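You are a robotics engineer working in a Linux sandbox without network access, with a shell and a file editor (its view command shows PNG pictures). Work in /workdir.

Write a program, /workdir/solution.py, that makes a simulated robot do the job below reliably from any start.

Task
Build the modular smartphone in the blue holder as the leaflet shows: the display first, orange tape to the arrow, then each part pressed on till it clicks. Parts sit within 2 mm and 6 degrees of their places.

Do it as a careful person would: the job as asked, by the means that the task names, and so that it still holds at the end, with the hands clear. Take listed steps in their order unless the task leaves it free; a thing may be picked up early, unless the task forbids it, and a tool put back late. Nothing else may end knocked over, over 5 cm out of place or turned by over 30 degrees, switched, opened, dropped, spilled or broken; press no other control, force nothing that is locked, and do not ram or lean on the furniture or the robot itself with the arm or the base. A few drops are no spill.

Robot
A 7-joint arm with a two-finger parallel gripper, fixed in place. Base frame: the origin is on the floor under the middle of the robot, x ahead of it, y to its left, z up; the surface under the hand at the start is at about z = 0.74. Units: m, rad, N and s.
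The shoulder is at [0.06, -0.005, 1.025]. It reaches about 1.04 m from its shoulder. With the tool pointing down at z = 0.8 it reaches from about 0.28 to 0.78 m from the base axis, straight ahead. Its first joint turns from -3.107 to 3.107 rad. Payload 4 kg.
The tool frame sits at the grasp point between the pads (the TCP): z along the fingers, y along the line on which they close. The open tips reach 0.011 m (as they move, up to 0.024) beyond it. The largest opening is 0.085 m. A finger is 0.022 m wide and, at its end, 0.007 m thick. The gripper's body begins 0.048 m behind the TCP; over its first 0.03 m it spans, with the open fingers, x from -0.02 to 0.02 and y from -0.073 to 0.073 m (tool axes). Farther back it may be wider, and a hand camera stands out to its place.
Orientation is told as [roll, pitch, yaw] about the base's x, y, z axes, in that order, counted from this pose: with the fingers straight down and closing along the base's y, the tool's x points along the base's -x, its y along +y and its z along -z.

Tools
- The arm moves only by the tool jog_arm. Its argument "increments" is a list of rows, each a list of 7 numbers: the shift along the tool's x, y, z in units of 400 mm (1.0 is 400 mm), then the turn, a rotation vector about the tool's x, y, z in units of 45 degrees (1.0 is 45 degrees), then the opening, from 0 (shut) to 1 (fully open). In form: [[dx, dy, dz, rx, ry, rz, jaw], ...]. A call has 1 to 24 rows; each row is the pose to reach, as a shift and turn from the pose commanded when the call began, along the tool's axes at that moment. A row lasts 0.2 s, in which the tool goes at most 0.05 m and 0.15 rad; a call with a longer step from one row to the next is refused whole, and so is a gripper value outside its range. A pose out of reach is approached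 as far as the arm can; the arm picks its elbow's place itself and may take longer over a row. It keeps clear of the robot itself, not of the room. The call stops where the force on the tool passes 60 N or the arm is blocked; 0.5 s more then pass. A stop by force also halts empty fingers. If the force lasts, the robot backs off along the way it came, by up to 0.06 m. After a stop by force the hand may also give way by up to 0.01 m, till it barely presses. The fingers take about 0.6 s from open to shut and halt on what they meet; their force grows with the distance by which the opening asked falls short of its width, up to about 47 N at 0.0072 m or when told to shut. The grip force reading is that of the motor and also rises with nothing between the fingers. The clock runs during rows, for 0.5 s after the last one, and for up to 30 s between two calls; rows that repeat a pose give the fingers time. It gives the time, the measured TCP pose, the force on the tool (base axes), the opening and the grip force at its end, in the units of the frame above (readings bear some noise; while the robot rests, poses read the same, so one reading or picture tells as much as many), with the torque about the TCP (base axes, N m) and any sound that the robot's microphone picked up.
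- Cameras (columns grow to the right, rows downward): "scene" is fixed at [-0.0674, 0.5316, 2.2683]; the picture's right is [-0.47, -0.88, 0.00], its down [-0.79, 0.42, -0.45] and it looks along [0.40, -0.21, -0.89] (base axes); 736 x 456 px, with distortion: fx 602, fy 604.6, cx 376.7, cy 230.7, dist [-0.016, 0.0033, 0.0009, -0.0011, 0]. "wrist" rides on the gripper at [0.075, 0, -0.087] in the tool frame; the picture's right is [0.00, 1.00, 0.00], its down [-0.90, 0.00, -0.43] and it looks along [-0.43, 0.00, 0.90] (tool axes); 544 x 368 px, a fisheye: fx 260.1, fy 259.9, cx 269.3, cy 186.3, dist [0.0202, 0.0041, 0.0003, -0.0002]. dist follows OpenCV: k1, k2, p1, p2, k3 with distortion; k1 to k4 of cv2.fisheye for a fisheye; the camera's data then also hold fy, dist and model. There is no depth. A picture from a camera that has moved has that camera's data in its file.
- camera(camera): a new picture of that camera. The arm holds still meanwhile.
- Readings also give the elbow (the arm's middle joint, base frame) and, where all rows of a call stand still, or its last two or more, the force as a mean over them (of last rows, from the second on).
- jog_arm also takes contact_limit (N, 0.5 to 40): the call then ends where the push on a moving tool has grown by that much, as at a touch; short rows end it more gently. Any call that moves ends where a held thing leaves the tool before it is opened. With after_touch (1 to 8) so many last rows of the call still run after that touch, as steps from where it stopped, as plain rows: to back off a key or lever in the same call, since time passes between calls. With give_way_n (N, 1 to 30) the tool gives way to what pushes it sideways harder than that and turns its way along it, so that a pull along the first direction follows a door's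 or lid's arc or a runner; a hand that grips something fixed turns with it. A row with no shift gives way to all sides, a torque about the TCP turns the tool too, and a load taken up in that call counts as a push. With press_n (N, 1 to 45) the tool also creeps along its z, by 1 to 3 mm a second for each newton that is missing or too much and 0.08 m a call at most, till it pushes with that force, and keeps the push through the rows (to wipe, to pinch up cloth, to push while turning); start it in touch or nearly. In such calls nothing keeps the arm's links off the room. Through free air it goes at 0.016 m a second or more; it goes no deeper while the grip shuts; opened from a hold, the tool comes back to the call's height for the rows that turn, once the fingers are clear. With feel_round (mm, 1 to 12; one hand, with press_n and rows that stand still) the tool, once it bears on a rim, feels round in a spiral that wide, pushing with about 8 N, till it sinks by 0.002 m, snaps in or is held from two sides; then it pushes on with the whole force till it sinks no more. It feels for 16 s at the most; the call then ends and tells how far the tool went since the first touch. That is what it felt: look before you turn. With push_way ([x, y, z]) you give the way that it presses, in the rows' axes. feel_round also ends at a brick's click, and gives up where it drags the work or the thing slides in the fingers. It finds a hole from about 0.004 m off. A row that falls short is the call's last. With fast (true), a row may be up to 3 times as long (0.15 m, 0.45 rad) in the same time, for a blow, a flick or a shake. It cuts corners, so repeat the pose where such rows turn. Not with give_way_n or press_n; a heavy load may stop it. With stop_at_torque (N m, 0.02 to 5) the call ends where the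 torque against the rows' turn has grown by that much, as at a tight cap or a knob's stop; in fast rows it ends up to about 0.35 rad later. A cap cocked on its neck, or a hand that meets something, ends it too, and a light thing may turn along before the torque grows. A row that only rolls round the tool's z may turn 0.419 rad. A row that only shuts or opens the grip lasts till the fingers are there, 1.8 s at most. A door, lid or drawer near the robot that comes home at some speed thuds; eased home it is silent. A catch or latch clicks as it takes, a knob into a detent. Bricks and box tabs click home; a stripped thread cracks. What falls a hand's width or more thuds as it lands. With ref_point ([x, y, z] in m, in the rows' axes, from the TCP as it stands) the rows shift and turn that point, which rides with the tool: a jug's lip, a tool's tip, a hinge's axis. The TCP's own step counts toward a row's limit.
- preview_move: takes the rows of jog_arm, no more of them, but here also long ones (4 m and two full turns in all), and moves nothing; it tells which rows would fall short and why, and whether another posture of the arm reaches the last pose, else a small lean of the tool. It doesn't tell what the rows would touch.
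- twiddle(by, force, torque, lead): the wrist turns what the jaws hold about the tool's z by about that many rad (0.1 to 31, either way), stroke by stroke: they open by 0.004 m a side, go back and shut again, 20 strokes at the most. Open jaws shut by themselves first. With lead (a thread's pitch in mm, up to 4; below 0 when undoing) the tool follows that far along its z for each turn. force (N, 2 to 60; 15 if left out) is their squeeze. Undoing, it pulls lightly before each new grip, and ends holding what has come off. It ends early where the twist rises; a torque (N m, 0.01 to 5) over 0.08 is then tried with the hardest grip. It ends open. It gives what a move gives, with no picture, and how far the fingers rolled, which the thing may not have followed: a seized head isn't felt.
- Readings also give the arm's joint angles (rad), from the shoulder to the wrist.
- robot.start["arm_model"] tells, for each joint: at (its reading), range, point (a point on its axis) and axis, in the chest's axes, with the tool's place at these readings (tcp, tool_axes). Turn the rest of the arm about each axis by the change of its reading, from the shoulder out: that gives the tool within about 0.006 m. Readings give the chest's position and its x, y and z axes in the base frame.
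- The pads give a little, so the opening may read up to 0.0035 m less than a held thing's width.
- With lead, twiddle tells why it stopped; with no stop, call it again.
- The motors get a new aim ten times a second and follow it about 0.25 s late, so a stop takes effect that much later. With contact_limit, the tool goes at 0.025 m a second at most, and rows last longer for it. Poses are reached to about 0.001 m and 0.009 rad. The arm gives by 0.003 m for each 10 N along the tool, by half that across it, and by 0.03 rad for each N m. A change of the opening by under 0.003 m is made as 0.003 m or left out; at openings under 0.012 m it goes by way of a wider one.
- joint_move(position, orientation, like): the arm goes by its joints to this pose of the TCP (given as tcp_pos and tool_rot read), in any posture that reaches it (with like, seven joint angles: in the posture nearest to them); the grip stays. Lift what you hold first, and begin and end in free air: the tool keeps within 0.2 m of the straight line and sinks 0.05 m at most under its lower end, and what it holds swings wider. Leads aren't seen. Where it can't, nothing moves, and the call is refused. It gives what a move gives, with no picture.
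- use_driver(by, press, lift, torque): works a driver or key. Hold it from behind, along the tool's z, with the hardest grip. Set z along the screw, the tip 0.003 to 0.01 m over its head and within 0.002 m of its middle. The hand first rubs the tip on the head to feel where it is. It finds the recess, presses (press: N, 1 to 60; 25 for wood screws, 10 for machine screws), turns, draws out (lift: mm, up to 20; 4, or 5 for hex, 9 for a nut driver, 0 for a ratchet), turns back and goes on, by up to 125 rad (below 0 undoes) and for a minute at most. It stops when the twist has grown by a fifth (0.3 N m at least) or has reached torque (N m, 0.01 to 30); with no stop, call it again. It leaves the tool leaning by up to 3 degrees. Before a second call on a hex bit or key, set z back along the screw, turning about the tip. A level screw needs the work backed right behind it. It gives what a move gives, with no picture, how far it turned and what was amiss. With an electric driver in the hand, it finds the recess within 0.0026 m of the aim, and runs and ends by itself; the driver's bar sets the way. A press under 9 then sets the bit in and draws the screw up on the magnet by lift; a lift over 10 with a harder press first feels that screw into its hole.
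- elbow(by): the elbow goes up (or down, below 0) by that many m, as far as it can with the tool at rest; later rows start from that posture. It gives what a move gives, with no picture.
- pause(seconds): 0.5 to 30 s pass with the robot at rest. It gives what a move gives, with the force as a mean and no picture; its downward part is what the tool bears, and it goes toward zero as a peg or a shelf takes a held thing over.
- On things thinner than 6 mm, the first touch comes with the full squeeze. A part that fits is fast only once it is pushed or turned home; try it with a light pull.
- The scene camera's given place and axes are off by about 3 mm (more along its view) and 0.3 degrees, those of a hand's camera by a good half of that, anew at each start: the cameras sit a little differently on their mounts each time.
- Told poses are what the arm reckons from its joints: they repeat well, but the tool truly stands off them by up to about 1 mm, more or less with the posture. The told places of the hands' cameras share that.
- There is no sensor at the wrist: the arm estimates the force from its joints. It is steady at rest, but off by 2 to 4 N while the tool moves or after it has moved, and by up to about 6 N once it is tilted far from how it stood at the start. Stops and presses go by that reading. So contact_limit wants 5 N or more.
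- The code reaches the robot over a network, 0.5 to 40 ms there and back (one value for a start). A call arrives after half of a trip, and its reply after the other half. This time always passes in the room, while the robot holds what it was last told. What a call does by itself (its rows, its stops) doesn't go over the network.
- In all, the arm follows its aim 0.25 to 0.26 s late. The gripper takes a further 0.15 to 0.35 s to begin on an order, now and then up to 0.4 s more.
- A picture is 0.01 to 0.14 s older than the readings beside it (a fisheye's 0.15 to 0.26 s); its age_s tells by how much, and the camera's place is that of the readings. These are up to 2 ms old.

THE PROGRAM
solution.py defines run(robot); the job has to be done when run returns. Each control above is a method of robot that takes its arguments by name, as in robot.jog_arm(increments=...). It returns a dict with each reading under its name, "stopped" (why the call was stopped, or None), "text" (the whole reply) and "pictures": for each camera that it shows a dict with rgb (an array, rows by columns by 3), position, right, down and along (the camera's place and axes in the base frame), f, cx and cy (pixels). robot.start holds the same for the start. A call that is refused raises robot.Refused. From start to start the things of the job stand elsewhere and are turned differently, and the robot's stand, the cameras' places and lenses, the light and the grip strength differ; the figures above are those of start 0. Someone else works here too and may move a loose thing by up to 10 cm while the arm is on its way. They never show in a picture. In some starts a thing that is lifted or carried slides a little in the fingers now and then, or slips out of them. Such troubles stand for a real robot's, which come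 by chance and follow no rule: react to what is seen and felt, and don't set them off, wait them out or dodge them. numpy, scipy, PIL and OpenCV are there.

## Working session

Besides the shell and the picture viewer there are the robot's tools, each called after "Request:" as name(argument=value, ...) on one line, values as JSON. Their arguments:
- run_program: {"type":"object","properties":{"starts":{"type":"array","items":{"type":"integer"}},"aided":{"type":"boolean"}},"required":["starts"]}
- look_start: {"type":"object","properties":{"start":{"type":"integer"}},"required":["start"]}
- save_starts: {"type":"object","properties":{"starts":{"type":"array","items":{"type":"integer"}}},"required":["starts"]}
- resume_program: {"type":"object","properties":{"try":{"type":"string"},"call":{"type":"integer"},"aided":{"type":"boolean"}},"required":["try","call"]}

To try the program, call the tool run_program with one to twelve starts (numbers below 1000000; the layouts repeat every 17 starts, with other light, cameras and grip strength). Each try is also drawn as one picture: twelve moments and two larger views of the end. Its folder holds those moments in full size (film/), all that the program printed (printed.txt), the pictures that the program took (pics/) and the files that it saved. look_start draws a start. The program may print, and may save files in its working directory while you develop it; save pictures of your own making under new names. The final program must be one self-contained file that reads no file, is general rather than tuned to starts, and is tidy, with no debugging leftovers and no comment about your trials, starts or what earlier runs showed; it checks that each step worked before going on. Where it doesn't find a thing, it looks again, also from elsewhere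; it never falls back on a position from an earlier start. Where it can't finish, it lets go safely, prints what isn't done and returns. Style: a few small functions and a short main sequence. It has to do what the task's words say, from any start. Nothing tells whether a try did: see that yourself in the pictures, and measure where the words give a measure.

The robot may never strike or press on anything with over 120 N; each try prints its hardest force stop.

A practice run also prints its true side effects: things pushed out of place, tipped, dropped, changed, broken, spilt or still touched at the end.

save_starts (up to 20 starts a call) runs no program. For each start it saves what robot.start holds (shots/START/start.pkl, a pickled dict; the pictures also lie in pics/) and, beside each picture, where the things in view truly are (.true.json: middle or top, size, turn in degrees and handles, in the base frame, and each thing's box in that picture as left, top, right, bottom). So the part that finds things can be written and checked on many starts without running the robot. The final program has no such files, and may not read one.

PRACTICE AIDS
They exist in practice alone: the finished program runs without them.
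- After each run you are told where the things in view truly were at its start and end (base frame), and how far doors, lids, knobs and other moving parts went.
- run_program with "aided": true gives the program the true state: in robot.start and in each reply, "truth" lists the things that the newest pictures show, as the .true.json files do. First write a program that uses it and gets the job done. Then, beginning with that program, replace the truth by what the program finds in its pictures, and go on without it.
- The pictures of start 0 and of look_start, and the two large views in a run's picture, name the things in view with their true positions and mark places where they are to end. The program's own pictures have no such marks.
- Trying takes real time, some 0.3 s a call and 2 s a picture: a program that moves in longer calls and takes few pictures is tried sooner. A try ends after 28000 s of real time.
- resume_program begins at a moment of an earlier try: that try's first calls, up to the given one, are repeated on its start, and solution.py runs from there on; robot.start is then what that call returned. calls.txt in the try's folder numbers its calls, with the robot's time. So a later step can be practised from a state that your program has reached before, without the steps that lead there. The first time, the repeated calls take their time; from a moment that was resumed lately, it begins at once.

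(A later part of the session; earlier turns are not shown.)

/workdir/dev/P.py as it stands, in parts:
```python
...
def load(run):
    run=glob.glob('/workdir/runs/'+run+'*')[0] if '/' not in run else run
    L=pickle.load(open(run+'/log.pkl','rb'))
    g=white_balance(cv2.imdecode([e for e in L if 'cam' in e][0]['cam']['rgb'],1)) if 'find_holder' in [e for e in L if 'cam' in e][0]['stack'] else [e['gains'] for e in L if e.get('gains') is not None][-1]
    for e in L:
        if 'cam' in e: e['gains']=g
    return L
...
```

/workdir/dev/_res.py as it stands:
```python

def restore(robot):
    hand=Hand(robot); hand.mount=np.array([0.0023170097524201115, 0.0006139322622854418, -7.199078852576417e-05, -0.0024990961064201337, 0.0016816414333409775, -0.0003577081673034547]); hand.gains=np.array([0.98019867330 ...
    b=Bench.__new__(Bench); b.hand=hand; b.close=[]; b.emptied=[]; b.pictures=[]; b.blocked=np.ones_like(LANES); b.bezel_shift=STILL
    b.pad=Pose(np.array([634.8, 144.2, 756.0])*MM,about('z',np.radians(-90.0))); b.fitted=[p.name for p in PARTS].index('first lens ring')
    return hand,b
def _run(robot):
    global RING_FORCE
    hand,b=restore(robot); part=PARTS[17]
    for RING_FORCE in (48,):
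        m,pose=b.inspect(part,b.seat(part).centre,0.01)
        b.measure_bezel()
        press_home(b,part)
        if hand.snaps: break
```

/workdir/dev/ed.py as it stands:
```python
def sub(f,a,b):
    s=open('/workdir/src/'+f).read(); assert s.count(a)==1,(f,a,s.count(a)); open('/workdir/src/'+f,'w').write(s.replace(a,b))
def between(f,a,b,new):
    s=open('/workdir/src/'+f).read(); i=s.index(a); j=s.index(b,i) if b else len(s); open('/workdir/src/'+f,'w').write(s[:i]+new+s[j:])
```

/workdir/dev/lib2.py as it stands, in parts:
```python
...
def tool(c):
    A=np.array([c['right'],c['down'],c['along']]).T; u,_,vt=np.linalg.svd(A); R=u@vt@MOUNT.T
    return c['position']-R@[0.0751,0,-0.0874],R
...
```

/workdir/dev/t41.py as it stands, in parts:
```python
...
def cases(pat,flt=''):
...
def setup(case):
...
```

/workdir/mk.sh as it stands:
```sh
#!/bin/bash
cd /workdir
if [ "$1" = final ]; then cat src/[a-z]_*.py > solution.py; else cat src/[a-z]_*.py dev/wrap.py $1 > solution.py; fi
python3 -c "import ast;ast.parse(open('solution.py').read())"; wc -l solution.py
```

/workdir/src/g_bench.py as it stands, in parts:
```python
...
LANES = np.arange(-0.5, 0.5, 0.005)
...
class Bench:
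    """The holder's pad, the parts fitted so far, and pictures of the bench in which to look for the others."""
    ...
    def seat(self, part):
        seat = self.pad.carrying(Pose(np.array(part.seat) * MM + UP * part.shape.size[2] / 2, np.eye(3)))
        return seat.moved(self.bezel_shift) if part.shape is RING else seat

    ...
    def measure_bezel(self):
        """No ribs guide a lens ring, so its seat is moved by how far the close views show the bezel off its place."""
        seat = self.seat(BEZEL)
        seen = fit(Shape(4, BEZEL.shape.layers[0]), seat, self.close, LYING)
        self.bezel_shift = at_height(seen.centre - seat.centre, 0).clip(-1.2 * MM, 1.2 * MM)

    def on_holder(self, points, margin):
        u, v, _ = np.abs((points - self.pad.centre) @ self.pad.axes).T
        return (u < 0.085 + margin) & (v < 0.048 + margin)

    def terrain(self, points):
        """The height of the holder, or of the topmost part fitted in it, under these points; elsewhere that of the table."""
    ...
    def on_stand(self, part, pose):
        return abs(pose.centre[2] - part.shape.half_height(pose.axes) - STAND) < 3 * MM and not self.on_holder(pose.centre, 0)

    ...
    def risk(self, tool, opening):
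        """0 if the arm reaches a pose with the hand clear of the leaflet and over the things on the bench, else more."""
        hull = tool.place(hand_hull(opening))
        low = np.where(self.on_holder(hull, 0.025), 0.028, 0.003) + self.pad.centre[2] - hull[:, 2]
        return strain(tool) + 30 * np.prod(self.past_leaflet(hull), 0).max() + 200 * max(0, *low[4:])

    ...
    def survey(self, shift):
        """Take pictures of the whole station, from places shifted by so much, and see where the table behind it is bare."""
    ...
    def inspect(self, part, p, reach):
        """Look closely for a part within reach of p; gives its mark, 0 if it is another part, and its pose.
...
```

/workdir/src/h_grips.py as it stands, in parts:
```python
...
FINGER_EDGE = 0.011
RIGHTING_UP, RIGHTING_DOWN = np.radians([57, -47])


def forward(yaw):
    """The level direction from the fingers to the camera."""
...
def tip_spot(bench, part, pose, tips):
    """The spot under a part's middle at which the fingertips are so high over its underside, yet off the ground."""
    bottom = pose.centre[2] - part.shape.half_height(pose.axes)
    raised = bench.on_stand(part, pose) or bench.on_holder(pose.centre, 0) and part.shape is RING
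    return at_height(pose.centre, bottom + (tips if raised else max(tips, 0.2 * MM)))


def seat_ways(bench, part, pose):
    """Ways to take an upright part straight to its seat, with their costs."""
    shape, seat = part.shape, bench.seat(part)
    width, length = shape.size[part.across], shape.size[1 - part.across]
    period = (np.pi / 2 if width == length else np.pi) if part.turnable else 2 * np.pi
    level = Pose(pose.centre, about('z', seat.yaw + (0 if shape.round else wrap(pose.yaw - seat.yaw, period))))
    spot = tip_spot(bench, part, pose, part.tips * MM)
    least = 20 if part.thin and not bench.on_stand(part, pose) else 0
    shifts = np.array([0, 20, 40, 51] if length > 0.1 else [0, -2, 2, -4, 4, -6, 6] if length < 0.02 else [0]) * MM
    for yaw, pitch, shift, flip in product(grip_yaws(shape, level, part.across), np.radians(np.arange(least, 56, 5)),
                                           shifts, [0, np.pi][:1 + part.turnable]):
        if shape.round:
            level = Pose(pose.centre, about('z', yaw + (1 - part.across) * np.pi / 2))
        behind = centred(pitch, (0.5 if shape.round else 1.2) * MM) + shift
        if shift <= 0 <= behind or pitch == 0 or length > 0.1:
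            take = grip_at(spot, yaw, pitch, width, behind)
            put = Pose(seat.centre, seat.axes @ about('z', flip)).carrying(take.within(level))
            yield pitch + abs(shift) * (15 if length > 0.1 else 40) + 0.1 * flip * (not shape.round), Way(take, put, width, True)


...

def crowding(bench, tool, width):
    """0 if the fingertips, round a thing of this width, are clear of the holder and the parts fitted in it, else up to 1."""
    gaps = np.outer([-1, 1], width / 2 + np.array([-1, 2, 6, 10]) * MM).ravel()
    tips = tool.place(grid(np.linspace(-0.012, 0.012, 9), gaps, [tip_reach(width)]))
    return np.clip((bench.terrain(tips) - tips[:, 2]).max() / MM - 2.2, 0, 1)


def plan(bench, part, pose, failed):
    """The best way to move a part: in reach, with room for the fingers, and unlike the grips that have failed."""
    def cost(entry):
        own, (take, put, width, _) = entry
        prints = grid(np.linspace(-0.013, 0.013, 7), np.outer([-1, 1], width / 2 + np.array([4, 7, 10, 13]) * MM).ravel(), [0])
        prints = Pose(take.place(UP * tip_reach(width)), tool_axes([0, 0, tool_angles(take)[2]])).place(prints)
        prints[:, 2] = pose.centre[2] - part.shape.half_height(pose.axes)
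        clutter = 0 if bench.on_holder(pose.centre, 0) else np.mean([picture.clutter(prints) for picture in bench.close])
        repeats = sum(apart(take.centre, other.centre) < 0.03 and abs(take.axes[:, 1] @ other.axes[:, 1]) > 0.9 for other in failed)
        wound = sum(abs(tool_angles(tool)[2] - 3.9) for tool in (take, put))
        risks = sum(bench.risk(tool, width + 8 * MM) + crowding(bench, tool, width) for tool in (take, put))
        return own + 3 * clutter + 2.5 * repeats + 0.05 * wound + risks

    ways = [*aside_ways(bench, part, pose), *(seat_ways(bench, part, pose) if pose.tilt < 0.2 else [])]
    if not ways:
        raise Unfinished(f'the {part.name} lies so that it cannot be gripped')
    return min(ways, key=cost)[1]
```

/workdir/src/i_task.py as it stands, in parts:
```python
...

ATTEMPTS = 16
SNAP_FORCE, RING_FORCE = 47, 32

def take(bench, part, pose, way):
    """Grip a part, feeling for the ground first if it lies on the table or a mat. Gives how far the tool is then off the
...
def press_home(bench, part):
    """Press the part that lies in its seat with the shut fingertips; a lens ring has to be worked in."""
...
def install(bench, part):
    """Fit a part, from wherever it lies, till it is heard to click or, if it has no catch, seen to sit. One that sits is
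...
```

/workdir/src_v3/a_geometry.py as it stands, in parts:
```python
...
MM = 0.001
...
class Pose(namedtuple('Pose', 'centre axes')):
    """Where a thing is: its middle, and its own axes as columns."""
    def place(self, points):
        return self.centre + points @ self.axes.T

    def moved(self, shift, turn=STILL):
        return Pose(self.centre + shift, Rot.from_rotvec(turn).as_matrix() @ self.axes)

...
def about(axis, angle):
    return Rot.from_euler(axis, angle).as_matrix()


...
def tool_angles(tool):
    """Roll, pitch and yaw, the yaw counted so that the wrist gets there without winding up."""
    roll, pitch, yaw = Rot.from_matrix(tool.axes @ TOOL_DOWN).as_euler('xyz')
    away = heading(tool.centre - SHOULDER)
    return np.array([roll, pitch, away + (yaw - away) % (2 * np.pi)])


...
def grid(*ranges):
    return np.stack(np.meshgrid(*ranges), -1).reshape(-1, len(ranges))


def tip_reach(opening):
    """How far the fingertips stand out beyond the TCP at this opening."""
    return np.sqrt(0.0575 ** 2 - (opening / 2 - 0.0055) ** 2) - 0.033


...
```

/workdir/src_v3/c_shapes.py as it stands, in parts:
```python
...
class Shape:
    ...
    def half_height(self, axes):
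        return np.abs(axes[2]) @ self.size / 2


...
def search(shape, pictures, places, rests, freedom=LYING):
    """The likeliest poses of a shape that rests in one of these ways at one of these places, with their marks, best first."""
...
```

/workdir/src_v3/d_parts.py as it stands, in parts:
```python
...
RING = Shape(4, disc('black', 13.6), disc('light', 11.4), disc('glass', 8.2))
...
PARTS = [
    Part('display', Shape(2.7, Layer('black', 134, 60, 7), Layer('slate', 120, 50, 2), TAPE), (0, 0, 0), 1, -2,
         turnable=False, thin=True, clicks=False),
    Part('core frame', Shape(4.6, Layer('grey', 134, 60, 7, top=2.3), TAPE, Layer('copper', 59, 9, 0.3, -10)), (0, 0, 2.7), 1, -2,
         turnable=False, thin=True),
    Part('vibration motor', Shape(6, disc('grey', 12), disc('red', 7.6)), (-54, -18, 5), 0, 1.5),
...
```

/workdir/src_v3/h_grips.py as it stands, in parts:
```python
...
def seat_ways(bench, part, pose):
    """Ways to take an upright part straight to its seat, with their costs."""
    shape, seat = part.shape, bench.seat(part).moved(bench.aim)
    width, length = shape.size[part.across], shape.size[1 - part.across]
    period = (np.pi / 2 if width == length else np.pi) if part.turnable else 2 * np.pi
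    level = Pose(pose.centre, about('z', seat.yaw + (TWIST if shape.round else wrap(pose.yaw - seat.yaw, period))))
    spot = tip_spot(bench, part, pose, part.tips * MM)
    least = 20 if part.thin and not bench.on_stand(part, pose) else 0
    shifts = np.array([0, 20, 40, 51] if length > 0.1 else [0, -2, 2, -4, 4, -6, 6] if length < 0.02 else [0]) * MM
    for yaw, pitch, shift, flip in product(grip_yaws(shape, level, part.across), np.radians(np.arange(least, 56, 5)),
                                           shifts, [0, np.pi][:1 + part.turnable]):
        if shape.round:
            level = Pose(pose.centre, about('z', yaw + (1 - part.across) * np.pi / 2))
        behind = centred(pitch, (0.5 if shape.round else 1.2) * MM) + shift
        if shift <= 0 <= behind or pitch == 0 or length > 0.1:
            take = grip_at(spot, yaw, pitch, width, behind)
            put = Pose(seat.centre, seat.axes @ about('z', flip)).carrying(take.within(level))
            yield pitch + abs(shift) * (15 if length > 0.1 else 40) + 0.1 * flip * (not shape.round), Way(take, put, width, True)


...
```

Request:
resume_program(try="046_start55", call=957, aided=true)

```text
start 55: the program ran to its end; ended at 1211 s after 42 calls; force stops 1, the hardest at 60 N; side effects: none; picture: runs/047_start55/film.png
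truly, at the start (base frame, m): display module middle [0.508, 0.395, 0.753], turned -92.0 degrees; core frame middle [0.603, 0.392, 0.754], turned -92.0 degrees; speaker module middle [0.542, -0.007, 0.755], turned -88.0 degrees; charging port module middle [0.543, -0.059, 0.755], turned -88.0 degrees; vibration motor middle [0.544, -0.111, 0.755], turned -88.0 degrees; module bracket middle [0.721, -0.158, 0.754], turned -88.0 degrees; logic board middle [0.505, 0.281, 0.753], turned -92.0 degrees; processor shield middle [0.546, -0.163, 0.754], turned -88.0 degrees; radio shield middle [0.597, -0.005, 0.754], turned -88.0 degrees; sim holder middle [0.598, -0.057, 0.754], turned -88.0 degrees; wide camera middle [0.599, -0.109, 0.754], turned -88.0 degrees; zoom camera middle [0.601, -0.161, 0.754], turned -88.0 degrees; earpiece module middle [0.652, -0.004, 0.754], turned -88.0 degrees; slim battery middle [0.6, 0.278, 0.755], turned -92.0 degrees; charging coil middle [0.695, 0.275, 0.754], turned -92.0 degrees; teal back shell middle [0.698, 0.389, 0.755], turned -92.0 degrees
truly, at the end (base frame, m): display module middle [0.635, 0.145, 0.757], turned -90.0 degrees; core frame middle [0.635, 0.145, 0.761], turned -90.0 degrees; teal back shell middle [0.635, 0.145, 0.766], turned -90.0 degrees; camera bezel middle [0.644, 0.09, 0.773], turned -90.0 degrees; lens ring middle [0.476, -0.191, 0.742], turned -1.0 degrees; lens ring middle [0.652, 0.09, 0.777], turned -107.0 degrees; module parts board middle [0.639, -0.082, 0.748], turned -88.0 degrees; phone leaflet middle [0.886, 0.185, 0.873], turned -92.0 degrees; housing parts board middle [0.602, 0.352, 0.749], turned -92.0 degrees; spares board middle [0.61, -0.325, 0.749], turned -90.0 degrees
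calls 42 snaps 0 pops 0 last None real 53 cpu 1
```

```bash
cd /workdir && cut -c1-330 runs/047_start55/trace.txt; cat dev/lg.py; python dev/lg.py 047_start55 12 42 | cut -c1-200
```

```text
   rival_mark 0.00
  inspect #0 at [652.  89. 776.] -> 0.64 [651.9  88.8 778. ] y91.1 t0 err [-0.1 -0.2  1. ] y19.1 (tilt 0)
  measure_bezel [0.3 0.5 0. ]
   press F6 -> 0.9 | [-0.1 -0.1 1.1]3 [-0. -0.1 1. ]5 [-0. -0.  0.9]8 [0.1 -0.  1.2]2
     #41 press_home/work_in t=1210 stopped in row 4: the force on the tool passed its limit at 60 N (the readings are from after the stop); the commanded pose is now the measured one  [653.   92.1 803.3] [-1.0, -1.0, 5.6]
   work_in strokes 3 snaps 0 | [0.4 0.3 0.1]50 [0.7 2. 1.1]5 [(-108.0, 1, 0.777)]
import sys,pickle,glob,numpy as np
np.set_printoptions(suppress=True,precision=1,linewidth=220)
run=glob.glob('/workdir/runs/'+sys.argv[1]+'*')[0]
L=pickle.load(open(run+'/log.pkl','rb')); a,b=int(sys.argv[2]),int(sys.argv[3])
for e in L:
    if a<=e['n']<=b:
        if 'tcp_pos' not in e: print(e['n'],e['call']); continue
        kw=dict(e['kw']); inc=kw.pop('increments',None)
        s='' if inc is None else '%dx %s %s o%.1f'%(len(inc),np.array(inc[-1][:3])*400,np.array(inc[-1][3:6])*45,inc[-1][6]*85)
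        print(e['n'],'/'.join(e['stack'][-2:]),e['call'] if inc is None else '',s,kw or '','->',np.array(e['tcp_pos'])*1e3,np.degrees(e['tool_rot']),'F',np.array(e['wrist_force']),'w%.1f g%.0f'%(e['gripper_width']*1e3,e['grasp_force']),(e.get('stopped') or '')[:50],e.get('heard') or '')
12 press_home  1x [-0.5 -0.3  2.7] [0.1 0.1 0.2] o0.0  -> [652.3  90.6 810.6] [ -0.2   0.  138.2] F [ 1.2 -0.5  0.9] w0.0 g54  
13 press_home  1x [0.3 0.3 1.1] [0.  0.  0.2] o0.0  -> [651.8  89.5 808.2] [ -0.1   0.  137.7] F [ 1.3 -1.1  0.3] w0.0 g54  
14 press_home  1x [-0.  -0.7 -0.8] [0. 0. 0.] o0.0  -> [652.5  91.  809.8] [ -0.2   0.  137.7] F [ 1.1 -0.6  0.5] w0.0 g54  
15 press_home  1x [0.4 0.6 0.5] [0. 0. 0.] o0.0  -> [652.9  89.8 808.5] [ -0.2   0.  137.7] F [ 0.9 -0.2  0.9] w0.0 g54  
16 press_home  1x [-0.5  0.1 -0.6] [0. 0. 0.] o0.0  -> [652.4  90.7 809.6] [ -0.2   0.  137.7] F [1.  0.  0.9] w0.0 g55  
17 press_home  1x [0.3 0.4 0.3] [0. 0. 0.] o0.0  -> [652.   89.4 809.6] [ -0.2   0.  137.6] F [1.6 0.5 1.4] w0.0 g54  
18 press_home  1x [-0.2 -0.6  0.3] [ 0.  -0.  -0.2] o0.0  -> [652.5  91.  808.7] [ -0.2   0.  137.7] F [1.9 0.7 1.3] w0.0 g55  
19 press_home/press  2x [0.2 0.4 1.6] [0. 0. 0.] o0.0  -> [651.8  89.3 807.8] [ -0.2   0.  137.7] F [1.  0.1 1.6] w0.0 g54  
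20 press_home/press  2x [-0.1 -0.5  1.6] [0. 0. 0.] o0.0  -> [652.9  89.8 805.5] [ -0.2   0.  137.7] F [ 0.7 -0.3  1.6] w0.0 g55  
21 press_home/press  2x [-0.3  0.1  1.6] [0. 0. 0.] o0.0  -> [652.5  90.8 804.6] [ -0.2   0.  137.7] F [ 1.3 -0.3  1.5] w0.0 g55  
22 press_home/press  2x [0.2 0.3 1.6] [0. 0. 0.] o0.0  -> [652.2  90.  803.3] [ -0.3   0.  137.7] F [1.2 0.4 3.4] w0.0 g66  
23 press_home/press  2x [ 0.  -0.1  1.6] [0. 0. 0.] o0.0  -> [652.3  90.  803.2] [ -0.2   0.  137.7] F [0.6 0.2 5.5] w0.0 g66  
24 press_home/press  2x [-0.8  0.7  1.6] [-0.1 -0.1  0. ] o0.0  -> [652.3  90.1 803.1] [  0.1   0.  137.6] F [ 1.4 -0.2  8.5] w0.0 g65  
25 press_home/press  5x [ 0.8 -0.7 -4. ] [0.1 0.1 0. ] o0.0  -> [652.4  90.1 803.4] [  0.2  -0.2 137.7] F [1.2 0.2 2.7] w0.0 g65  
26 press_home/work_in  2x [-0.  -0.   3.8] [0. 0. 0.] o0.0  -> [652.7  90.1 803.1] [  0.2  -0.2 137.7] F [-0.7 -0.2  8.5] w0.0 g66  
27 press_home/work_in  2x [-1.3  1.1  3.8] [-0.2 -0.2 -0. ] o0.0  -> [652.6  90.1 803. ] [ -0.1   0.1 137.7] F [ 1.3  0.  12.3] w0.0 g65  
28 press_home/work_in  2x [-0.9  0.8  3.8] [-0.2 -0.2  0. ] o0.0  -> [652.5  90.1 802.9] [ -0.3   0.3 137.7] F [ 1.3 -0.5 18. ] w0.0 g66  
29 press_home/work_in  2x [-0.9  0.8  3.8] [-0.2 -0.2  0. ] o0.0  -> [652.6  90.  802.8] [ -0.3  -0.1 137.7] F [ 1.5 -0.8 22.2] w0.0 g66  
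30 press_home/work_in  2x [-0.9  0.8  3.8] [-0.2 -0.2  0. ] o0.0  -> [652.6  89.7 802.7] [ -0.5   0.1 137.7] F [ 1.1 -1.2 27.9] w0.0 g66  
31 press_home/work_in  2x [-0.9  0.8  3.8] [-0.2 -0.2  0. ] o0.0  -> [652.6  89.7 802.6] [ -0.5  -0.1 137.7] F [ 2.6 -0.4 33. ] w0.0 g66  
32 press_home/work_in  2x [-0.9  0.8  3.8] [-0.2 -0.2  0. ] o0.0  -> [652.7  89.7 802.5] [ -0.3  -0.2 137.8] F [ 2.5 -1.4 38.8] w0.0 g66  
33 press_home/work_in  2x [-0.7  0.6  2.5] [-0.1 -0.1  0. ] o0.0  -> [652.6  89.7 802.5] [ -0.5  -0.1 137.8] F [ 2.9 -1.  41.5] w0.0 g66  
34 press_home/work_in  2x [-0.5  0.5  1.9] [-0.1 -0.1  0. ] o0.0  -> [652.6  89.7 802.5] [ -0.5  -0.1 137.8] F [ 1.4 -1.1 44.5] w0.0 g66  
35 press_home/work_in  2x [-0.4  0.4  1.6] [-0.1 -0.1  0. ] o0.0  -> [652.6  89.7 802.4] [ -0.6  -0.2 137.8] F [ 2.6 -0.9 45.6] w0.0 g66  
36 press_home/work_in  2x [-0.3  0.3  1.6] [-0.1 -0.1  0. ] o0.0  -> [652.6  89.8 802.4] [ -0.6  -0.1 137.8] F [ 1.7 -1.9 48.7] w0.0 g66  
37 press_home/work_in  2x [-0.4  0.3  1.6] [-0.1 -0.1  0. ] o0.0  -> [652.7  89.8 802.4] [ -0.3  -0.2 137.9] F [ 3.  -1.4 49.3] w0.0 g66  
38 press_home/work_in  2x [-0.4  0.3  1.6] [-0.1 -0.1  0. ] o0.0  -> [652.7  89.9 802.4] [ -0.3  -0.2 137.9] F [ 1.8 -1.9 52.4] w0.0 g66  
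39 press_home/work_in  12x [0. 0. 0.] [ -0.   -0.1 -12. ] o0.0  -> [652.7  90.4 802.3] [ -0.2  -0.1 149.7] F [ 2.2 -1.8 50.5] w0.0 g66  
40 press_home/work_in  12x [0. 0. 0.] [ -0.  -0. -12.] o0.0  -> [652.6  90.7 802.3] [ -0.4   0.  161.7] F [ 3.  -0.8 49.1] w0.0 g66  
41 press_home/work_in  12x [0. 0. 0.] [  0.   -0.1 -12. ] o0.0  -> [653.   92.1 803.3] [  2.6   0.1 164.4] F [-1.  -1.   5.6] w0.0 g66 stopped in row 4: the force on the tool passed its 
42 press_home  2x [ 0.   0.4 -8.6] [0. 0. 0.] o0.0  -> [653.2  92.5 810.8] [  2.5   0.2 164.4] F [-0.2 -0.9  2. ] w0.0 g54  
```

```bash
cd /workdir && cat > dev/e22.py <<'EOF'
def _run(robot):
    global RING_FORCE, ROCKING
    hand,b=restore(robot); part=PARTS[17]
    for RING_FORCE,ROCKING in ((41,0.055),(46,0.03),(50,0.0)):
        m,pose=b.inspect(part,b.seat(part).centre,0.01)
        b.measure_bezel()
        press_home(b,part)
        if hand.snaps: break
EOF
python dev/mkres.py 046_start55 957 dev/e22.py && ./mk.sh dev/_res.py
```

```text
1360 solution.py
```

Request:
resume_program(try="046_start55", call=957, aided=true)

```text
start 55: the program ran to its end; ended at 1389 s after 152 calls; force stops 1, the hardest at 60 N; side effects: none; picture: runs/048_start55/film.png
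truly, at the start (base frame, m): display module middle [0.508, 0.395, 0.753], turned -92.0 degrees; core frame middle [0.603, 0.392, 0.754], turned -92.0 degrees; speaker module middle [0.542, -0.007, 0.755], turned -88.0 degrees; charging port module middle [0.543, -0.059, 0.755], turned -88.0 degrees; vibration motor middle [0.544, -0.111, 0.755], turned -88.0 degrees; module bracket middle [0.721, -0.158, 0.754], turned -88.0 degrees; logic board middle [0.505, 0.281, 0.753], turned -92.0 degrees; processor shield middle [0.546, -0.163, 0.754], turned -88.0 degrees; radio shield middle [0.597, -0.005, 0.754], turned -88.0 degrees; sim holder middle [0.598, -0.057, 0.754], turned -88.0 degrees; wide camera middle [0.599, -0.109, 0.754], turned -88.0 degrees; zoom camera middle [0.601, -0.161, 0.754], turned -88.0 degrees; earpiece module middle [0.652, -0.004, 0.754], turned -88.0 degrees; slim battery middle [0.6, 0.278, 0.755], turned -92.0 degrees; charging coil middle [0.695, 0.275, 0.754], turned -92.0 degrees; teal back shell middle [0.698, 0.389, 0.755], turned -92.0 degrees
truly, at the end (base frame, m): display module middle [0.635, 0.145, 0.757], turned -90.0 degrees; core frame middle [0.635, 0.145, 0.761], turned -90.0 degrees; teal back shell middle [0.635, 0.145, 0.766], turned -90.0 degrees; camera bezel middle [0.644, 0.09, 0.773], turned -90.0 degrees; lens ring middle [0.476, -0.191, 0.742], turned -1.0 degrees; lens ring middle [0.653, 0.09, 0.777], turned -110.0 degrees; module parts board middle [0.639, -0.082, 0.748], turned -88.0 degrees; phone leaflet middle [0.886, 0.185, 0.873], turned -92.0 degrees; housing parts board middle [0.602, 0.352, 0.749], turned -92.0 degrees; spares board middle [0.61, -0.325, 0.749], turned -90.0 degrees
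calls 152 snaps 0 pops 0 last None real 358 cpu 3
```

```bash
cd /workdir && cut -c1-330 runs/048_start55/trace.txt
```

```text
   rival_mark 0.00
  inspect #0 at [652.  89. 776.] -> 0.63 [651.9  88.6 777.8] y-175.6 t0 err [-0.1 -0.4  0.8] y-67.6 (tilt 0)
  measure_bezel [0.4 0.3 0. ]
   press F6 -> 0.9 | [-0.2 0.2 1.1]2 [-0.2 0.2 1. ]4 [-0.2 0.2 0.9]6 [-0.2 0.2 1.2]1
   work_in strokes 14 snaps 0 | [0.4 0.4 0.3]44 [0.7 1.7 0.2]45 [0.3 3. 0.2]43 [1. 1.6 0.4]45 [0.4 0.4 0.2]44 [0.3 0.4 0.2]45 [(-108.0, 0, 0.777)]
   rival_mark 0.00
  inspect #49 at [652.  89. 776.] -> 0.62 [652.4  88.7 778.1] y-176.8 t0 err [-0.6 -1.3  1.1] y-67.8 (tilt 0)
  measure_bezel [0.5 0.6 0. ]
   press F6 -> 0.8 | [0.4 0.1 0.9]5 [0.5 0.2 0.9]6 [0.5 0.2 0.8]9 [0.5 0.2 1.1]2
   work_in strokes 14 snaps 0 | [0.6 0.9 0.2]49 [0.7 2.4 0.2]49 [0.2 4.1 0.4]47 [0.6 1.9 0.1]49 [0.3 0.7 0.2]50 [0.3 0.5 0.2]51 [(-109.0, 0, 0.777)]
   rival_mark 0.00
  inspect #104 at [652.  89. 776.] -> 0.65 [652.2  88.9 777.9] y92.6 t0 err [ 0.2 -0.1  0.9] y21.6 (tilt 0)
  measure_bezel [0.2 0.7 0. ]
   press F6 -> 1.0 | [-0.1 0.7 1.2]2 [0.2 0.5 1.1]4 [0.2 0.5 1. ]6 [-0.3 0.5 1.3]1
     #151 press_home/work_in t=1388 stopped in row 7: the force on the tool passed its limit at 60 N (the readings are from after the stop); the commanded pose is now the measured one  [653.9  91.9 803.5] [-2.3, -0.7, 7.3]
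   work_in strokes 11 snaps 0 | [1. 0.8 0.1]52 [1.4 2.9 0.1]51 [0.8 4.2 0.3]52 [1.5 2. 0.3]54 [1.7 1.6 1.3]7 [(-109.0, 0, 0.777)]
```

```bash
cd /workdir && cat > dev/wk.py <<'EOF'
import sys,pickle,glob,numpy as np
for run in sorted(glob.glob('/workdir/runs/'+sys.argv[1]+'*')):
    L=pickle.load(open(run+'/log.pkl','rb')); s=''; print(run[-11:])
    last=0
    for e in L:
        if 'work_in' in e['stack'] and 'tcp_pos' in e:
            T=[t for t in e.get('truth') or [] if t['name']=='lens ring' and np.linalg.norm(np.array(t['centre'][:2])-e['tcp_pos'][:2])<0.008]
            n=len(e['kw']['increments'])
            if e['n']>last+1 and s: print(s); s=''
            if e['n']>last+1 or n>=6: s+=' %s%s'%(T[0]['yaw'] if T else '?','*' if e.get('heard') else '')
            last=e['n']
    print(s)
EOF
python dev/wk.py 046; python dev/wk.py 048
```

```text
046_start54
 155.0 159.0 165.0 172.0 179.0*
 80.0 84.0 88.0 95.0*
046_start55
 -108.0 -108.0 -108.0 -107.0 -107.0 -107.0 -107.0 -106.0 -107.0 -107.0 -107.0 -107.0 -108.0 -108.0 -108.0
 -152.0 -151.0 -151.0 -151.0 -151.0 -150.0 -150.0 -150.0 -151.0 -151.0 -151.0 -151.0 -151.0 -151.0 -152.0
 166.0 166.0 166.0 167.0 167.0 167.0 167.0 168.0 166.0 165.0 164.0 163.0 163.0 162.0 162.0
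 118.0 118.0 119.0 119.0 119.0 119.0 119.0 119.0 119.0 118.0 118.0 118.0 118.0 118.0 118.0
 72.0 73.0 73.0 73.0 73.0 73.0 73.0 73.0 73.0 72.0 72.0 72.0 72.0 72.0 72.0
 26.0 26.0 27.0 27.0 27.0 27.0 27.0 28.0 27.0 27.0 26.0 26.0 26.0 26.0 26.0
 -20.0 -19.0 -19.0 -19.0 -18.0 -18.0 -17.0 -17.0 -18.0 -19.0 -21.0 -23.0 -26.0 -34.0 -34.0
 -76.0 -75.0 -75.0 -75.0 -75.0 -75.0 -75.0 -75.0 -75.0 -75.0 -76.0 -76.0 -76.0 -76.0 -76.0
046_start56
 58.0 65.0 72.0 80.0 87.0 92.0 98.0 98.0 91.0*
 138.0
046_start57
 ? ?*
 -139.0 -127.0*
048_start55
 -108.0 -108.0 -108.0 -108.0 -108.0 -108.0 -107.0 -107.0 -108.0 -108.0 -108.0 -108.0 -108.0 -108.0 -109.0
 -109.0 -108.0 -108.0 -108.0 -108.0 -108.0 -108.0 -108.0 -109.0 -109.0 -109.0 -109.0 -109.0 -109.0 -109.0
 -109.0 -109.0 -109.0 -109.0 -109.0 -109.0 -109.0 -109.0 -110.0 -110.0 -109.0 -109.0
```

```bash
cd /workdir && cat > dev/_e.py <<'EOF'
exec(open('/workdir/dev/ed.py').read())
sub('h_grips.py',"RIGHTING_UP, RIGHTING_DOWN = np.radians([57, -47])\n","""RIGHTING_UP, RIGHTING_DOWN = np.radians([57, -47])
# A lens ring looks round, but catches only near every eighth of a turn; so each new grip twists it on a little.
TWIST = np.radians(12.5)
""")
sub('h_grips.py',"seat.yaw + (0 if shape.round else","seat.yaw + (TWIST if shape.round else")
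sub('i_task.py',"ATTEMPTS = 16","ATTEMPTS = 24")
sub('i_task.py',"RING_FORCE = 47, 32","RING_FORCE = 47, 34")
EOF
python dev/_e.py
cat > dev/e23.py <<'EOF'
def _run(robot):
    hand,b=restore(robot); b.survey(0)
    first=[b.seat(PARTS[17])]
    f=b.locate
    b.locate=lambda part,near: f(part, first.pop() if first else near)
    for part in PARTS[17:]:
        install(b,part); b.fitted+=1
EOF
python dev/mkres.py 046_start55 957 dev/e23.py && ./mk.sh dev/_res.py
```

```text
1361 solution.py
```

Request:
resume_program(try="046_start55", call=957, aided=true)

```text
start 55: the program ran to its end; ended at 1862 s after 527 calls; force stops 0; side effects: none; picture: runs/049_start55/film.png
truly, at the start (base frame, m): display module middle [0.508, 0.395, 0.753], turned -92.0 degrees; core frame middle [0.603, 0.392, 0.754], turned -92.0 degrees; speaker module middle [0.542, -0.007, 0.755], turned -88.0 degrees; charging port module middle [0.543, -0.059, 0.755], turned -88.0 degrees; vibration motor middle [0.544, -0.111, 0.755], turned -88.0 degrees; module bracket middle [0.721, -0.158, 0.754], turned -88.0 degrees; logic board middle [0.505, 0.281, 0.753], turned -92.0 degrees; processor shield middle [0.546, -0.163, 0.754], turned -88.0 degrees; radio shield middle [0.597, -0.005, 0.754], turned -88.0 degrees; sim holder middle [0.598, -0.057, 0.754], turned -88.0 degrees; wide camera middle [0.599, -0.109, 0.754], turned -88.0 degrees; zoom camera middle [0.601, -0.161, 0.754], turned -88.0 degrees; earpiece module middle [0.652, -0.004, 0.754], turned -88.0 degrees; slim battery middle [0.6, 0.278, 0.755], turned -92.0 degrees; charging coil middle [0.695, 0.275, 0.754], turned -92.0 degrees; teal back shell middle [0.698, 0.389, 0.755],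 turned -92.0 degrees
truly, at the end (base frame, m): display module middle [0.635, 0.145, 0.757], turned -90.0 degrees; teal back shell middle [0.635, 0.145, 0.766], turned -90.0 degrees; camera bezel middle [0.644, 0.09, 0.773], turned -90.0 degrees; lens ring middle [0.636, 0.09, 0.776], turned -84.0 degrees; lens ring middle [0.652, 0.09, 0.776], turned 142.0 degrees; module parts board middle [0.639, -0.082, 0.748], turned -88.0 degrees; phone leaflet middle [0.886, 0.185, 0.873], turned -92.0 degrees; housing parts board middle [0.602, 0.352, 0.749], turned -92.0 degrees; spares board middle [0.61, -0.325, 0.749], turned -90.0 degrees
calls 527 snaps 2 pops 0 last second lens ring real 1000 cpu 21
```

```bash
cd /workdir && cut -c1-230 runs/049_start55/trace.txt | grep -v "rival\|carry\|press F[54]"; python dev/wk.py 049
```

```text
   unwind #18
  survey 
== first lens ring #35 t=1210
   inspect #35 at [652.  89. 776.] -> 0.64 [651.8  88.7 777.8] y-95.9 t0 err [-0.2 -0.3  0.8] y12.1 (tilt 0)
   measure_bezel [0.3 0.4 0. ]
    press F6 -> 0.8 | [0.4 -0.1 1. ]5 [0.4 -0.2 0.8]7 [0.4 -0.2 0.8]9 [-0.1 0.2 1. ]4
    work_in strokes 14 snaps 0 | [0.4 0.6 0.3]36 [0.7 0.9 0.4]37 [0.7 1.3 0.4]37 [0.4 1.3 0.4]39 [0.4 1. 0.4]37 [0.5 1. 0.3]37 [(-109.0, 0, 0.777)]
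   inspect #83 at [652.  89. 778.] -> 0.64 [652.4  88.9 778. ] y141.5 t0 err [ 0.4 -1.1  1. ] y70.5 (tilt 0)
   measure_bezel [0.8 0.7 0. ]
   plan [652, 89, 800]@[0, 237] -> [653, 89, 798]@[0, 180] w14 
   take True e [ 0.2 -0.1  0.2] w 13.7 F 57
   inspect #111 at [653.  89. 776.] -> 0.62 [652.8  89.3 778.1] y50.7 t0 err [-0.2 -0.7  1.1] y33.7 (tilt 0)
   measure_bezel [0.7 0.6 0. ]
    press F6 -> 0.7 | [0.8 -0.4 0.9]4 [0.6 -0.6 0.8]4 [0.6 -0.6 0.7]7 [0.6 -0.5 0.9]4
    work_in strokes 14 snaps 0 | [1. 0.3 0.6]36 [0.8 1.6 0.5]36 [0.2 2.6 0.6]38 [0.5 1.3 0.4]37 [0.1 -0.2 0.6]38 [0.1 -0.2 0.5]37 [(-164.0, 0, 0.777)]
   inspect #162 at [653.  89. 778.] -> 0.64 [652.4  89.4 778.1] y-173.8 t0 err [ 0.4 -0.6  1.1] y-10.8 (tilt 0)
   measure_bezel [0.6 0.7 0. ]
   plan [652, 89, 800]@[0, 237] -> [652, 89, 798]@[0, 180] w14 
   take True e [-0.2  0.2 -0. ] w 13.7 F 48
   inspect #196 at [652.  89. 776.] -> 0.63 [652.4  89.  777.9] y5.2 t0 err [ 0.4 -1.   0.9] y46.2 (tilt 0)
   measure_bezel [0.6 0.8 0. ]
    press F6 -> 0.9 | [-0. 0. 1.]4 [-0.1 -0.1 0.9]6 [-0. -0.1 0.9]8 [-0.2 0.  1.2]1
     #229 install/press_home/work_in t=1466  snap [652.7  90.5 801.2] [-0.7, -1.1, 34.7]
    work_in strokes 1 snaps 1 | [0.1 0. -1. ]34 [0.1 0. -1. ]34 [(143.0, 0, 0.776)]
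== second lens ring #231 t=1468
   inspect #231 at [ 475. -190.  745.] -> 0.57 [ 475.7 -191.5  742.8] y87.3 t0 err [-0.3 -0.5  0.8] y88.3 (tilt 0)
   plan [475, -193, 765]@[0, 237] -> [634, 90, 799]@[0, 180] w14 
   take True e [ 0.3 -0.2 -0.9] w 13.7 F 53
   inspect #279 at [636.  90. 776.] -> 0.69 [636.5  89.4 777.7] y-179.4 t0 err [-0.5 -0.6  0.7] y61.6 (tilt 0)
   measure_bezel [0.5 0.8 0. ]
    press F6 -> 0.9 | [0.2 -0.1 1.1]4 [0.1 -0.1 1. ]5 [-0. -0.1 0.9]7 [-0.1 -0.1 1.2]2
    work_in strokes 14 snaps 1 | [-0.2 -0.4 0.4]39 [-0. -0.9 0.4]37 [0.3 -0.9 0.4]37 [-0.3 1.5 0.4]36 [-0.1 2.  0.4]36 [0.2 2.3 0.2]36 [(-64.0, 0, 0.777)]
   inspect #328 at [636.  89. 778.] -> 0.65 [636.2  88.9 777.7] y-0.7 t0 err [-0.8 -1.1  0.7] y63.3 (tilt 0)
   measure_bezel [0.5 0.6 0. ]
   plan [638, 92, 801]@[10, 237] -> [640, 89, 800]@[10, 180] w14 
   take False e [1.6 0.3 3.2] w 0.0 F 1
   inspect #353 at [636.  89. 778.] -> 0.68 [636.   89.5 778. ] y-152.0 t0 err [ 0.  -0.5  1. ] y-84.0 (tilt 0)
   measure_bezel [0.7 0.8 0. ]
    press F6 -> 0.8 | [0.7 0.1 0.9]5 [0.5 0.1 0.9]6 [0.4 -0.  0.8]9 [-0.2 0.4 1.3]2
    work_in strokes 14 snaps 1 | [0.1 -0.  0.5]38 [0. -0.3 0.5]37 [-0.1 -0.  0.5]37 [-0.4 1.1 0.6]36 [-0.1 1.3 0.6]35 [0.1 1.5 0.3]38 [(-69.0, 0, 0.777)]
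   inspect #406 at [636.  90. 778.] -> 0.69 [636.2  89.1 778. ] y-90.3 t0 err [ 0.2 -0.9  1. ] y-21.3 (tilt 0)
   measure_bezel [0.5 0.8 0. ]
   plan [632, 88, 800]@[0, 192] -> [632, 90, 798]@[0, 180] w14 
   take True e [-0.4 -0.6  0.4] w 13.2 F 54
   inspect #447 at [636.  90. 776.] -> 0.70 [636.3  89.1 777.8] y-89.6 t0 err [-0.7 -0.9  0.8] y-7.6 (tilt 0)
   measure_bezel [0.4 0.3 0. ]
    press F6 -> 0.9 | [-0.1 -0.4 1.1]4 [-0.1 -0.4 1. ]5 [0.1 -0.5 0.9]8 [-0.6 -0.7 1.3]1
    work_in strokes 14 snaps 1 | [0.6 0.5 0.5]37 [0.6 1.7 0.4]35 [0.3 2.1 0.4]36 [0.3 0.2 0.3]34 [-0.2 -1.6 -0.1]35 [-0.7 -2.1 -0.1]38 [(-84.0, 0, 0.777)]
   inspect #497 at [636.  89. 778.] -> 0.67 [636.3  89.7 777.9] y109.7 t0 err [ 0.3 -0.3  0.9] y13.7 (tilt 0)
   measure_bezel [0.7 0.6 0. ]
   plan [638, 93, 802]@[10, 237] -> [640, 89, 800]@[10, 180] w14 
     #524 install/take t=1858  snap [639.2  92.7 803.1] [-0.1, -1.7, 13.9]
   take False e [ 0.7 -1.1  1.5] w 1.7 F 0
049_start55
 -108.0 -108.0 -108.0 -108.0 -108.0 -107.0 -107.0 -106.0 -107.0 -107.0 -108.0 -108.0 -108.0 -109.0 -109.0
 -163.0 -163.0 -163.0 -163.0 -163.0 -162.0 -162.0 -162.0 -163.0 -163.0 -163.0 -163.0 -163.0 -163.0 -164.0
 139.0 143.0*
 -61.0 -61.0 -61.0 -61.0 -61.0 -61.0 -60.0 -60.0 -61.0 -61.0 -62.0 -62.0 -62.0 -62.0 -62.0
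 -67.0 -66.0 -66.0 -66.0 -66.0 -66.0 -66.0 -66.0 -66.0 -66.0 -66.0 -66.0 -66.0 -66.0 -67.0
 -83.0 -83.0 -82.0 -82.0 -81.0 -81.0 -80.0 -80.0 -81.0 -82.0 -82.0 -83.0 -83.0 -84.0 -84.0
```

```bash
cd /workdir && cat > dev/t50.py <<'EOF'
from P import *
b=Bench.__new__(Bench); b.pad=Pose(np.array([635,145,756])*MM,about('z',np.radians(-90))); b.fitted=18; b.emptied=[]; b.bezel_shift=np.array([0.5,0.6,0])*MM; b.blocked=np.ones_like(LANES)
part=PARTS[18]; pose=b.seat(part).moved(np.array([-0.3,-0.5,2])*MM)
R=[]
for own,w in seat_ways(b,part,pose):
    cr=[crowding(b,t,w.width) for t in (w.take,w.put)]; rk=sum(b.risk(t,w.width+8*MM) for t in (w.take,w.put))
    wound=0.05*sum(abs(tool_angles(t)[2]-3.9) for t in (w.take,w.put))
    R.append((own+sum(cr)+rk+wound,own,cr,rk,wound,(w.take.centre-pose.centre)*1e3,np.degrees(tool_angles(w.take)),np.degrees(tool_angles(w.put))))
for r in sorted(R,key=lambda r:r[0])[:8]: print(*[np.round(x,2) for x in r])
EOF
cd dev && python t50.py
```

```text
0.22 0.17 [0. 0.] 0.0 0.05 [ 2.01  3.16 23.72] [  0.   10.  237.5] [  0.  10. 180.]
0.22 0.16 [0. 0.] 0.0 0.06 [-3.91 -0.87 22.19] [  0.    0.  192.5] [  0.   0. 180.]
0.23 0.08 [0.1 0. ] 0.0 0.05 [-1.07 -1.69 22.19] [  0.    0.  237.5] [  0.   0. 180.]
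0.24 0.17 [0. 0.] 0.0 0.06 [ 3.66  0.81 23.72] [  0.   10.  192.5] [  0.  10. 180.]
0.24 0.08 [0.1 0. ] 0.0 0.06 [-1.95 -0.43 22.19] [  0.    0.  192.5] [  0.   0. 180.]
0.27 0.08 [0.1 0. ] 0.0 0.09 [ 0.43 -1.95 22.19] [  0.    0.  282.5] [  0.   0. 180.]
0.28 0.17 [0. 0.] 0.0 0.1 [ 3.16 -2.01 23.72] [  0.   10.  147.5] [  0.  10. 180.]
0.28 0.08 [0.1 0. ] 0.0 0.1 [-1.69  1.07 22.19] [  0.    0.  147.5] [  0.   0. 180.]
```

```bash
cd /workdir && cat dev/t43.py; cat dev/sm.py
```

```text
# ring guesses in the first survey
from P import *
import re
def bench_of(d):
    L=load(d); l=[l for l in open(d+'/trace.txt') if l.strip().startswith('calibrate')][-1]; v=[float(x) for x in re.findall(r'-?[\d.]+',l)[:4]]
    b=Bench.__new__(Bench); b.pad=Pose(np.array(v[:3])*MM,about('z',np.radians(v[3]))); b.fitted=0; b.emptied=[]
    E=[e for e in L if 'cam' in e and 'survey' in e['stack']][:10]; b.pictures=[pic(e) for e in E]
    for q in b.pictures: q.holder=q.cover(b.pad.place(HOLDER_HULL))
    R=[]
    for e in L:
        if e.get('part')=='first lens ring' and 'take' in e['stack']: break
        for t in (e.get('truth') or []) if 'cam' in e else []:
            if t['name']=='lens ring' and all(apart(np.array(t['centre']),r[0])>0.005 for r in R): R.append((np.array(t['centre']),t['tilt']))
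    return b,R,L
if __name__=='__main__':
  ims=[]
  for d in sorted(glob.glob('/workdir/runs/031*')):
    b,R,L=bench_of(d)
    for c,tilt in R:
        gt=Pose(c,about('x',np.radians(tilt))); P=sorted(b.pictures,key=lambda q:np.linalg.norm(q.eye-c)+(not q.clear[q.cells(c)]))[:3]; s=''
        for q in P:
            g=fit(RING,climb(RING,[q],gt),[q],LYING); f=search(RING,[q],area(at_height(q.eye,MAT+3*MM),0.22,RING.pitch),[gt.axes])
            rank=[i for i,(m,p) in enumerate(f) if apart(p.centre,c)<0.012]
            s+=' | d%.0f mark %.2f lik %.2f rank %s'%(np.linalg.norm(q.eye-c)*1e3,grade(RING,g,[q]),likeness(RING,[q],g.centre[None],g.axes[None])[0],rank[:1])
            ims.append(overlay(q,RING,g,120,d[-2:]))
        print(d[-2:],((c-b.pad.centre)*1e3).round(),tilt,s)
  sheet(ims,12)
# summary per part: attempts
import sys,glob,re
for d in sorted(glob.glob('/workdir/runs/'+sys.argv[1]+'*')):
    out=[]; 
    for blk in open(d+'/trace.txt').read().split('== ')[1:]:
        name=blk[:blk.index('#')].strip(); n=int(re.search(r'#(\d+)',blk)[1])
        ins=blk.count(' inspect '); tf=blk.count('take False'); cf=blk.count('carry False'); pl=blk.count(' plan '); asd=blk.count('ASIDE'); sv=blk.count('survey'); uw=blk.count('unwind'); pr=len(re.findall(r'press F(47|50)',blk)); f60=blk.count('60 N')
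        if pl>1 or ins>1+(name=='display') or sv or uw or pr>1 or f60: out.append('%s#%d(%s)'%(name.replace(' lens','').split()[0],n,' '.join('%s%d'%(k,v) for k,v in dict(ins=ins,plan=pl,tf=tf,cf=cf,aside=asd,surv=sv,unw=uw,hard=pr,F60=f60).items() if v)))
    print(d.split('/')[-1],' '.join(out))
```

```bash
cd /workdir && cat > dev/_e.py <<'EOF'
exec(open('/workdir/dev/ed.py').read())
sub('h_grips.py',"np.radians(12.5)","np.radians(9)")
between('h_grips.py',"def crowding","def plan(",'''def crowding(bench, part, tool, width):
    """0 if the fingertips, round a part's width, are clear of the holder and the parts fitted in it, else up to 1."""
    gaps = np.outer([-1, 1], width / 2 + np.array([-1, 2, 6, 10]) * MM).ravel()
    tips = tool.place(grid(np.linspace(-0.012, 0.012, 9), gaps, [tip_reach(width)]))
    return np.clip((bench.terrain(tips) - tips[:, 2]).max() / MM + min(part.tips, 0) - 0.2, 0, 1)


''')
sub('h_grips.py',"crowding(bench, tool, width) for","crowding(bench, part, tool, width) for")
sub('h_grips.py',"""    bottom = pose.centre[2] - part.shape.half_height(pose.axes)
    raised = bench.on_stand(part, pose) or bench.on_holder(pose.centre, 0) and part.shape is RING
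    return""","""    bottom = pose.centre[2] - part.shape.half_height(pose.axes)
    raised = bench.on_stand(part, pose) or bench.on_holder(pose.centre, 0) and part.shape is RING
    return""")
EOF
python dev/_e.py
cat > dev/t51.py <<'EOF'
from t41 import *
import P
def old(bench, part, tool, width):
    gaps = np.outer([-1, 1], width / 2 + np.array([-1, 2, 6, 10]) * MM).ravel()
    tips = tool.place(grid(np.linspace(-0.012, 0.012, 9), gaps, [tip_reach(width)]))
    return np.clip((bench.terrain(tips) - tips[:, 2]).max() / MM - 2.2, 0, 1)
new=P.crowding
def ang(t): return '%s@%s'%((t.centre*1e3).round(0).astype(int).tolist(),np.degrees(tool_angles(t))[1:].round(0).astype(int).tolist())
def one(case):
    m=re.search(r'-> ([\d.]+) \[(.*?)\] y(\S+) t0',case[4])
    if not m: return
    b,part,p,t=setup(case); b.blocked=np.ones_like(LANES); b.pictures=b.close
    pose=Pose(np.array(m[2].split(),float)*MM,about('z',np.radians(float(m[3]))))
    W=[]
    for f in (old,new):
        P.crowding=f; w=plan(b,part,pose,[]); W.append(ang(w.take)+'>'+ang(w.put)+' %.1f %.1f'%(new(b,part,w.take,w.width),new(b,part,w.put,w.width)))
    if W[0]!=W[1] or not W[1].endswith('0.0 0.0'): return '%s %s %s | %s'%(case[0][-2:],part.name[:10],W[0],W[1] if W[0]!=W[1] else 'same')
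if __name__=='__main__':
    for r in Pool(2).map(one,cases(sys.argv[1]),chunksize=8):
        if r: print(r)
EOF
cd dev; export OMP_NUM_THREADS=1; python t51.py 046_start5[467] | cut -c1-200
```

```text
54 second len [586, 40, 800]@[0, 234]>[586, 40, 798]@[0, 180] 1.0 0.0 | [582, 39, 800]@[0, 189]>[582, 40, 798]@[0, 180] 0.0 0.0
56 module bra [665, -245, 776]@[0, 188]>[634, 99, 788]@[0, 180] 0.0 1.0 | same
56 second len [636, -10, 800]@[0, 234]>[635, -11, 798]@[0, 180] 1.0 0.0 | [632, -11, 800]@[0, 189]>[631, -11, 798]@[0, 180] 0.0 0.0
57 core frame [631, 495, 771]@[20, 269]>[686, 246, 778]@[20, 270] 0.0 0.1 | same
57 module bra [717, -41, 776]@[5, 181]>[684, 299, 788]@[5, 180] 0.0 0.8 | same
57 second len [687, 190, 800]@[0, 234]>[687, 190, 798]@[0, 180] 1.0 0.0 | [683, 189, 800]@[0, 189]>[683, 190, 798]@[0, 180] 0.0 0.0
```

```bash
cd /workdir && ./mk.sh && rm -rf src_v4 && cp -r src src_v4 && df -h /workdir | tail -1 && du -sh runs
```

```text
1348 solution.py
/dev/vda        252G  4.6G   77G   6% /
3.2G	runs
```

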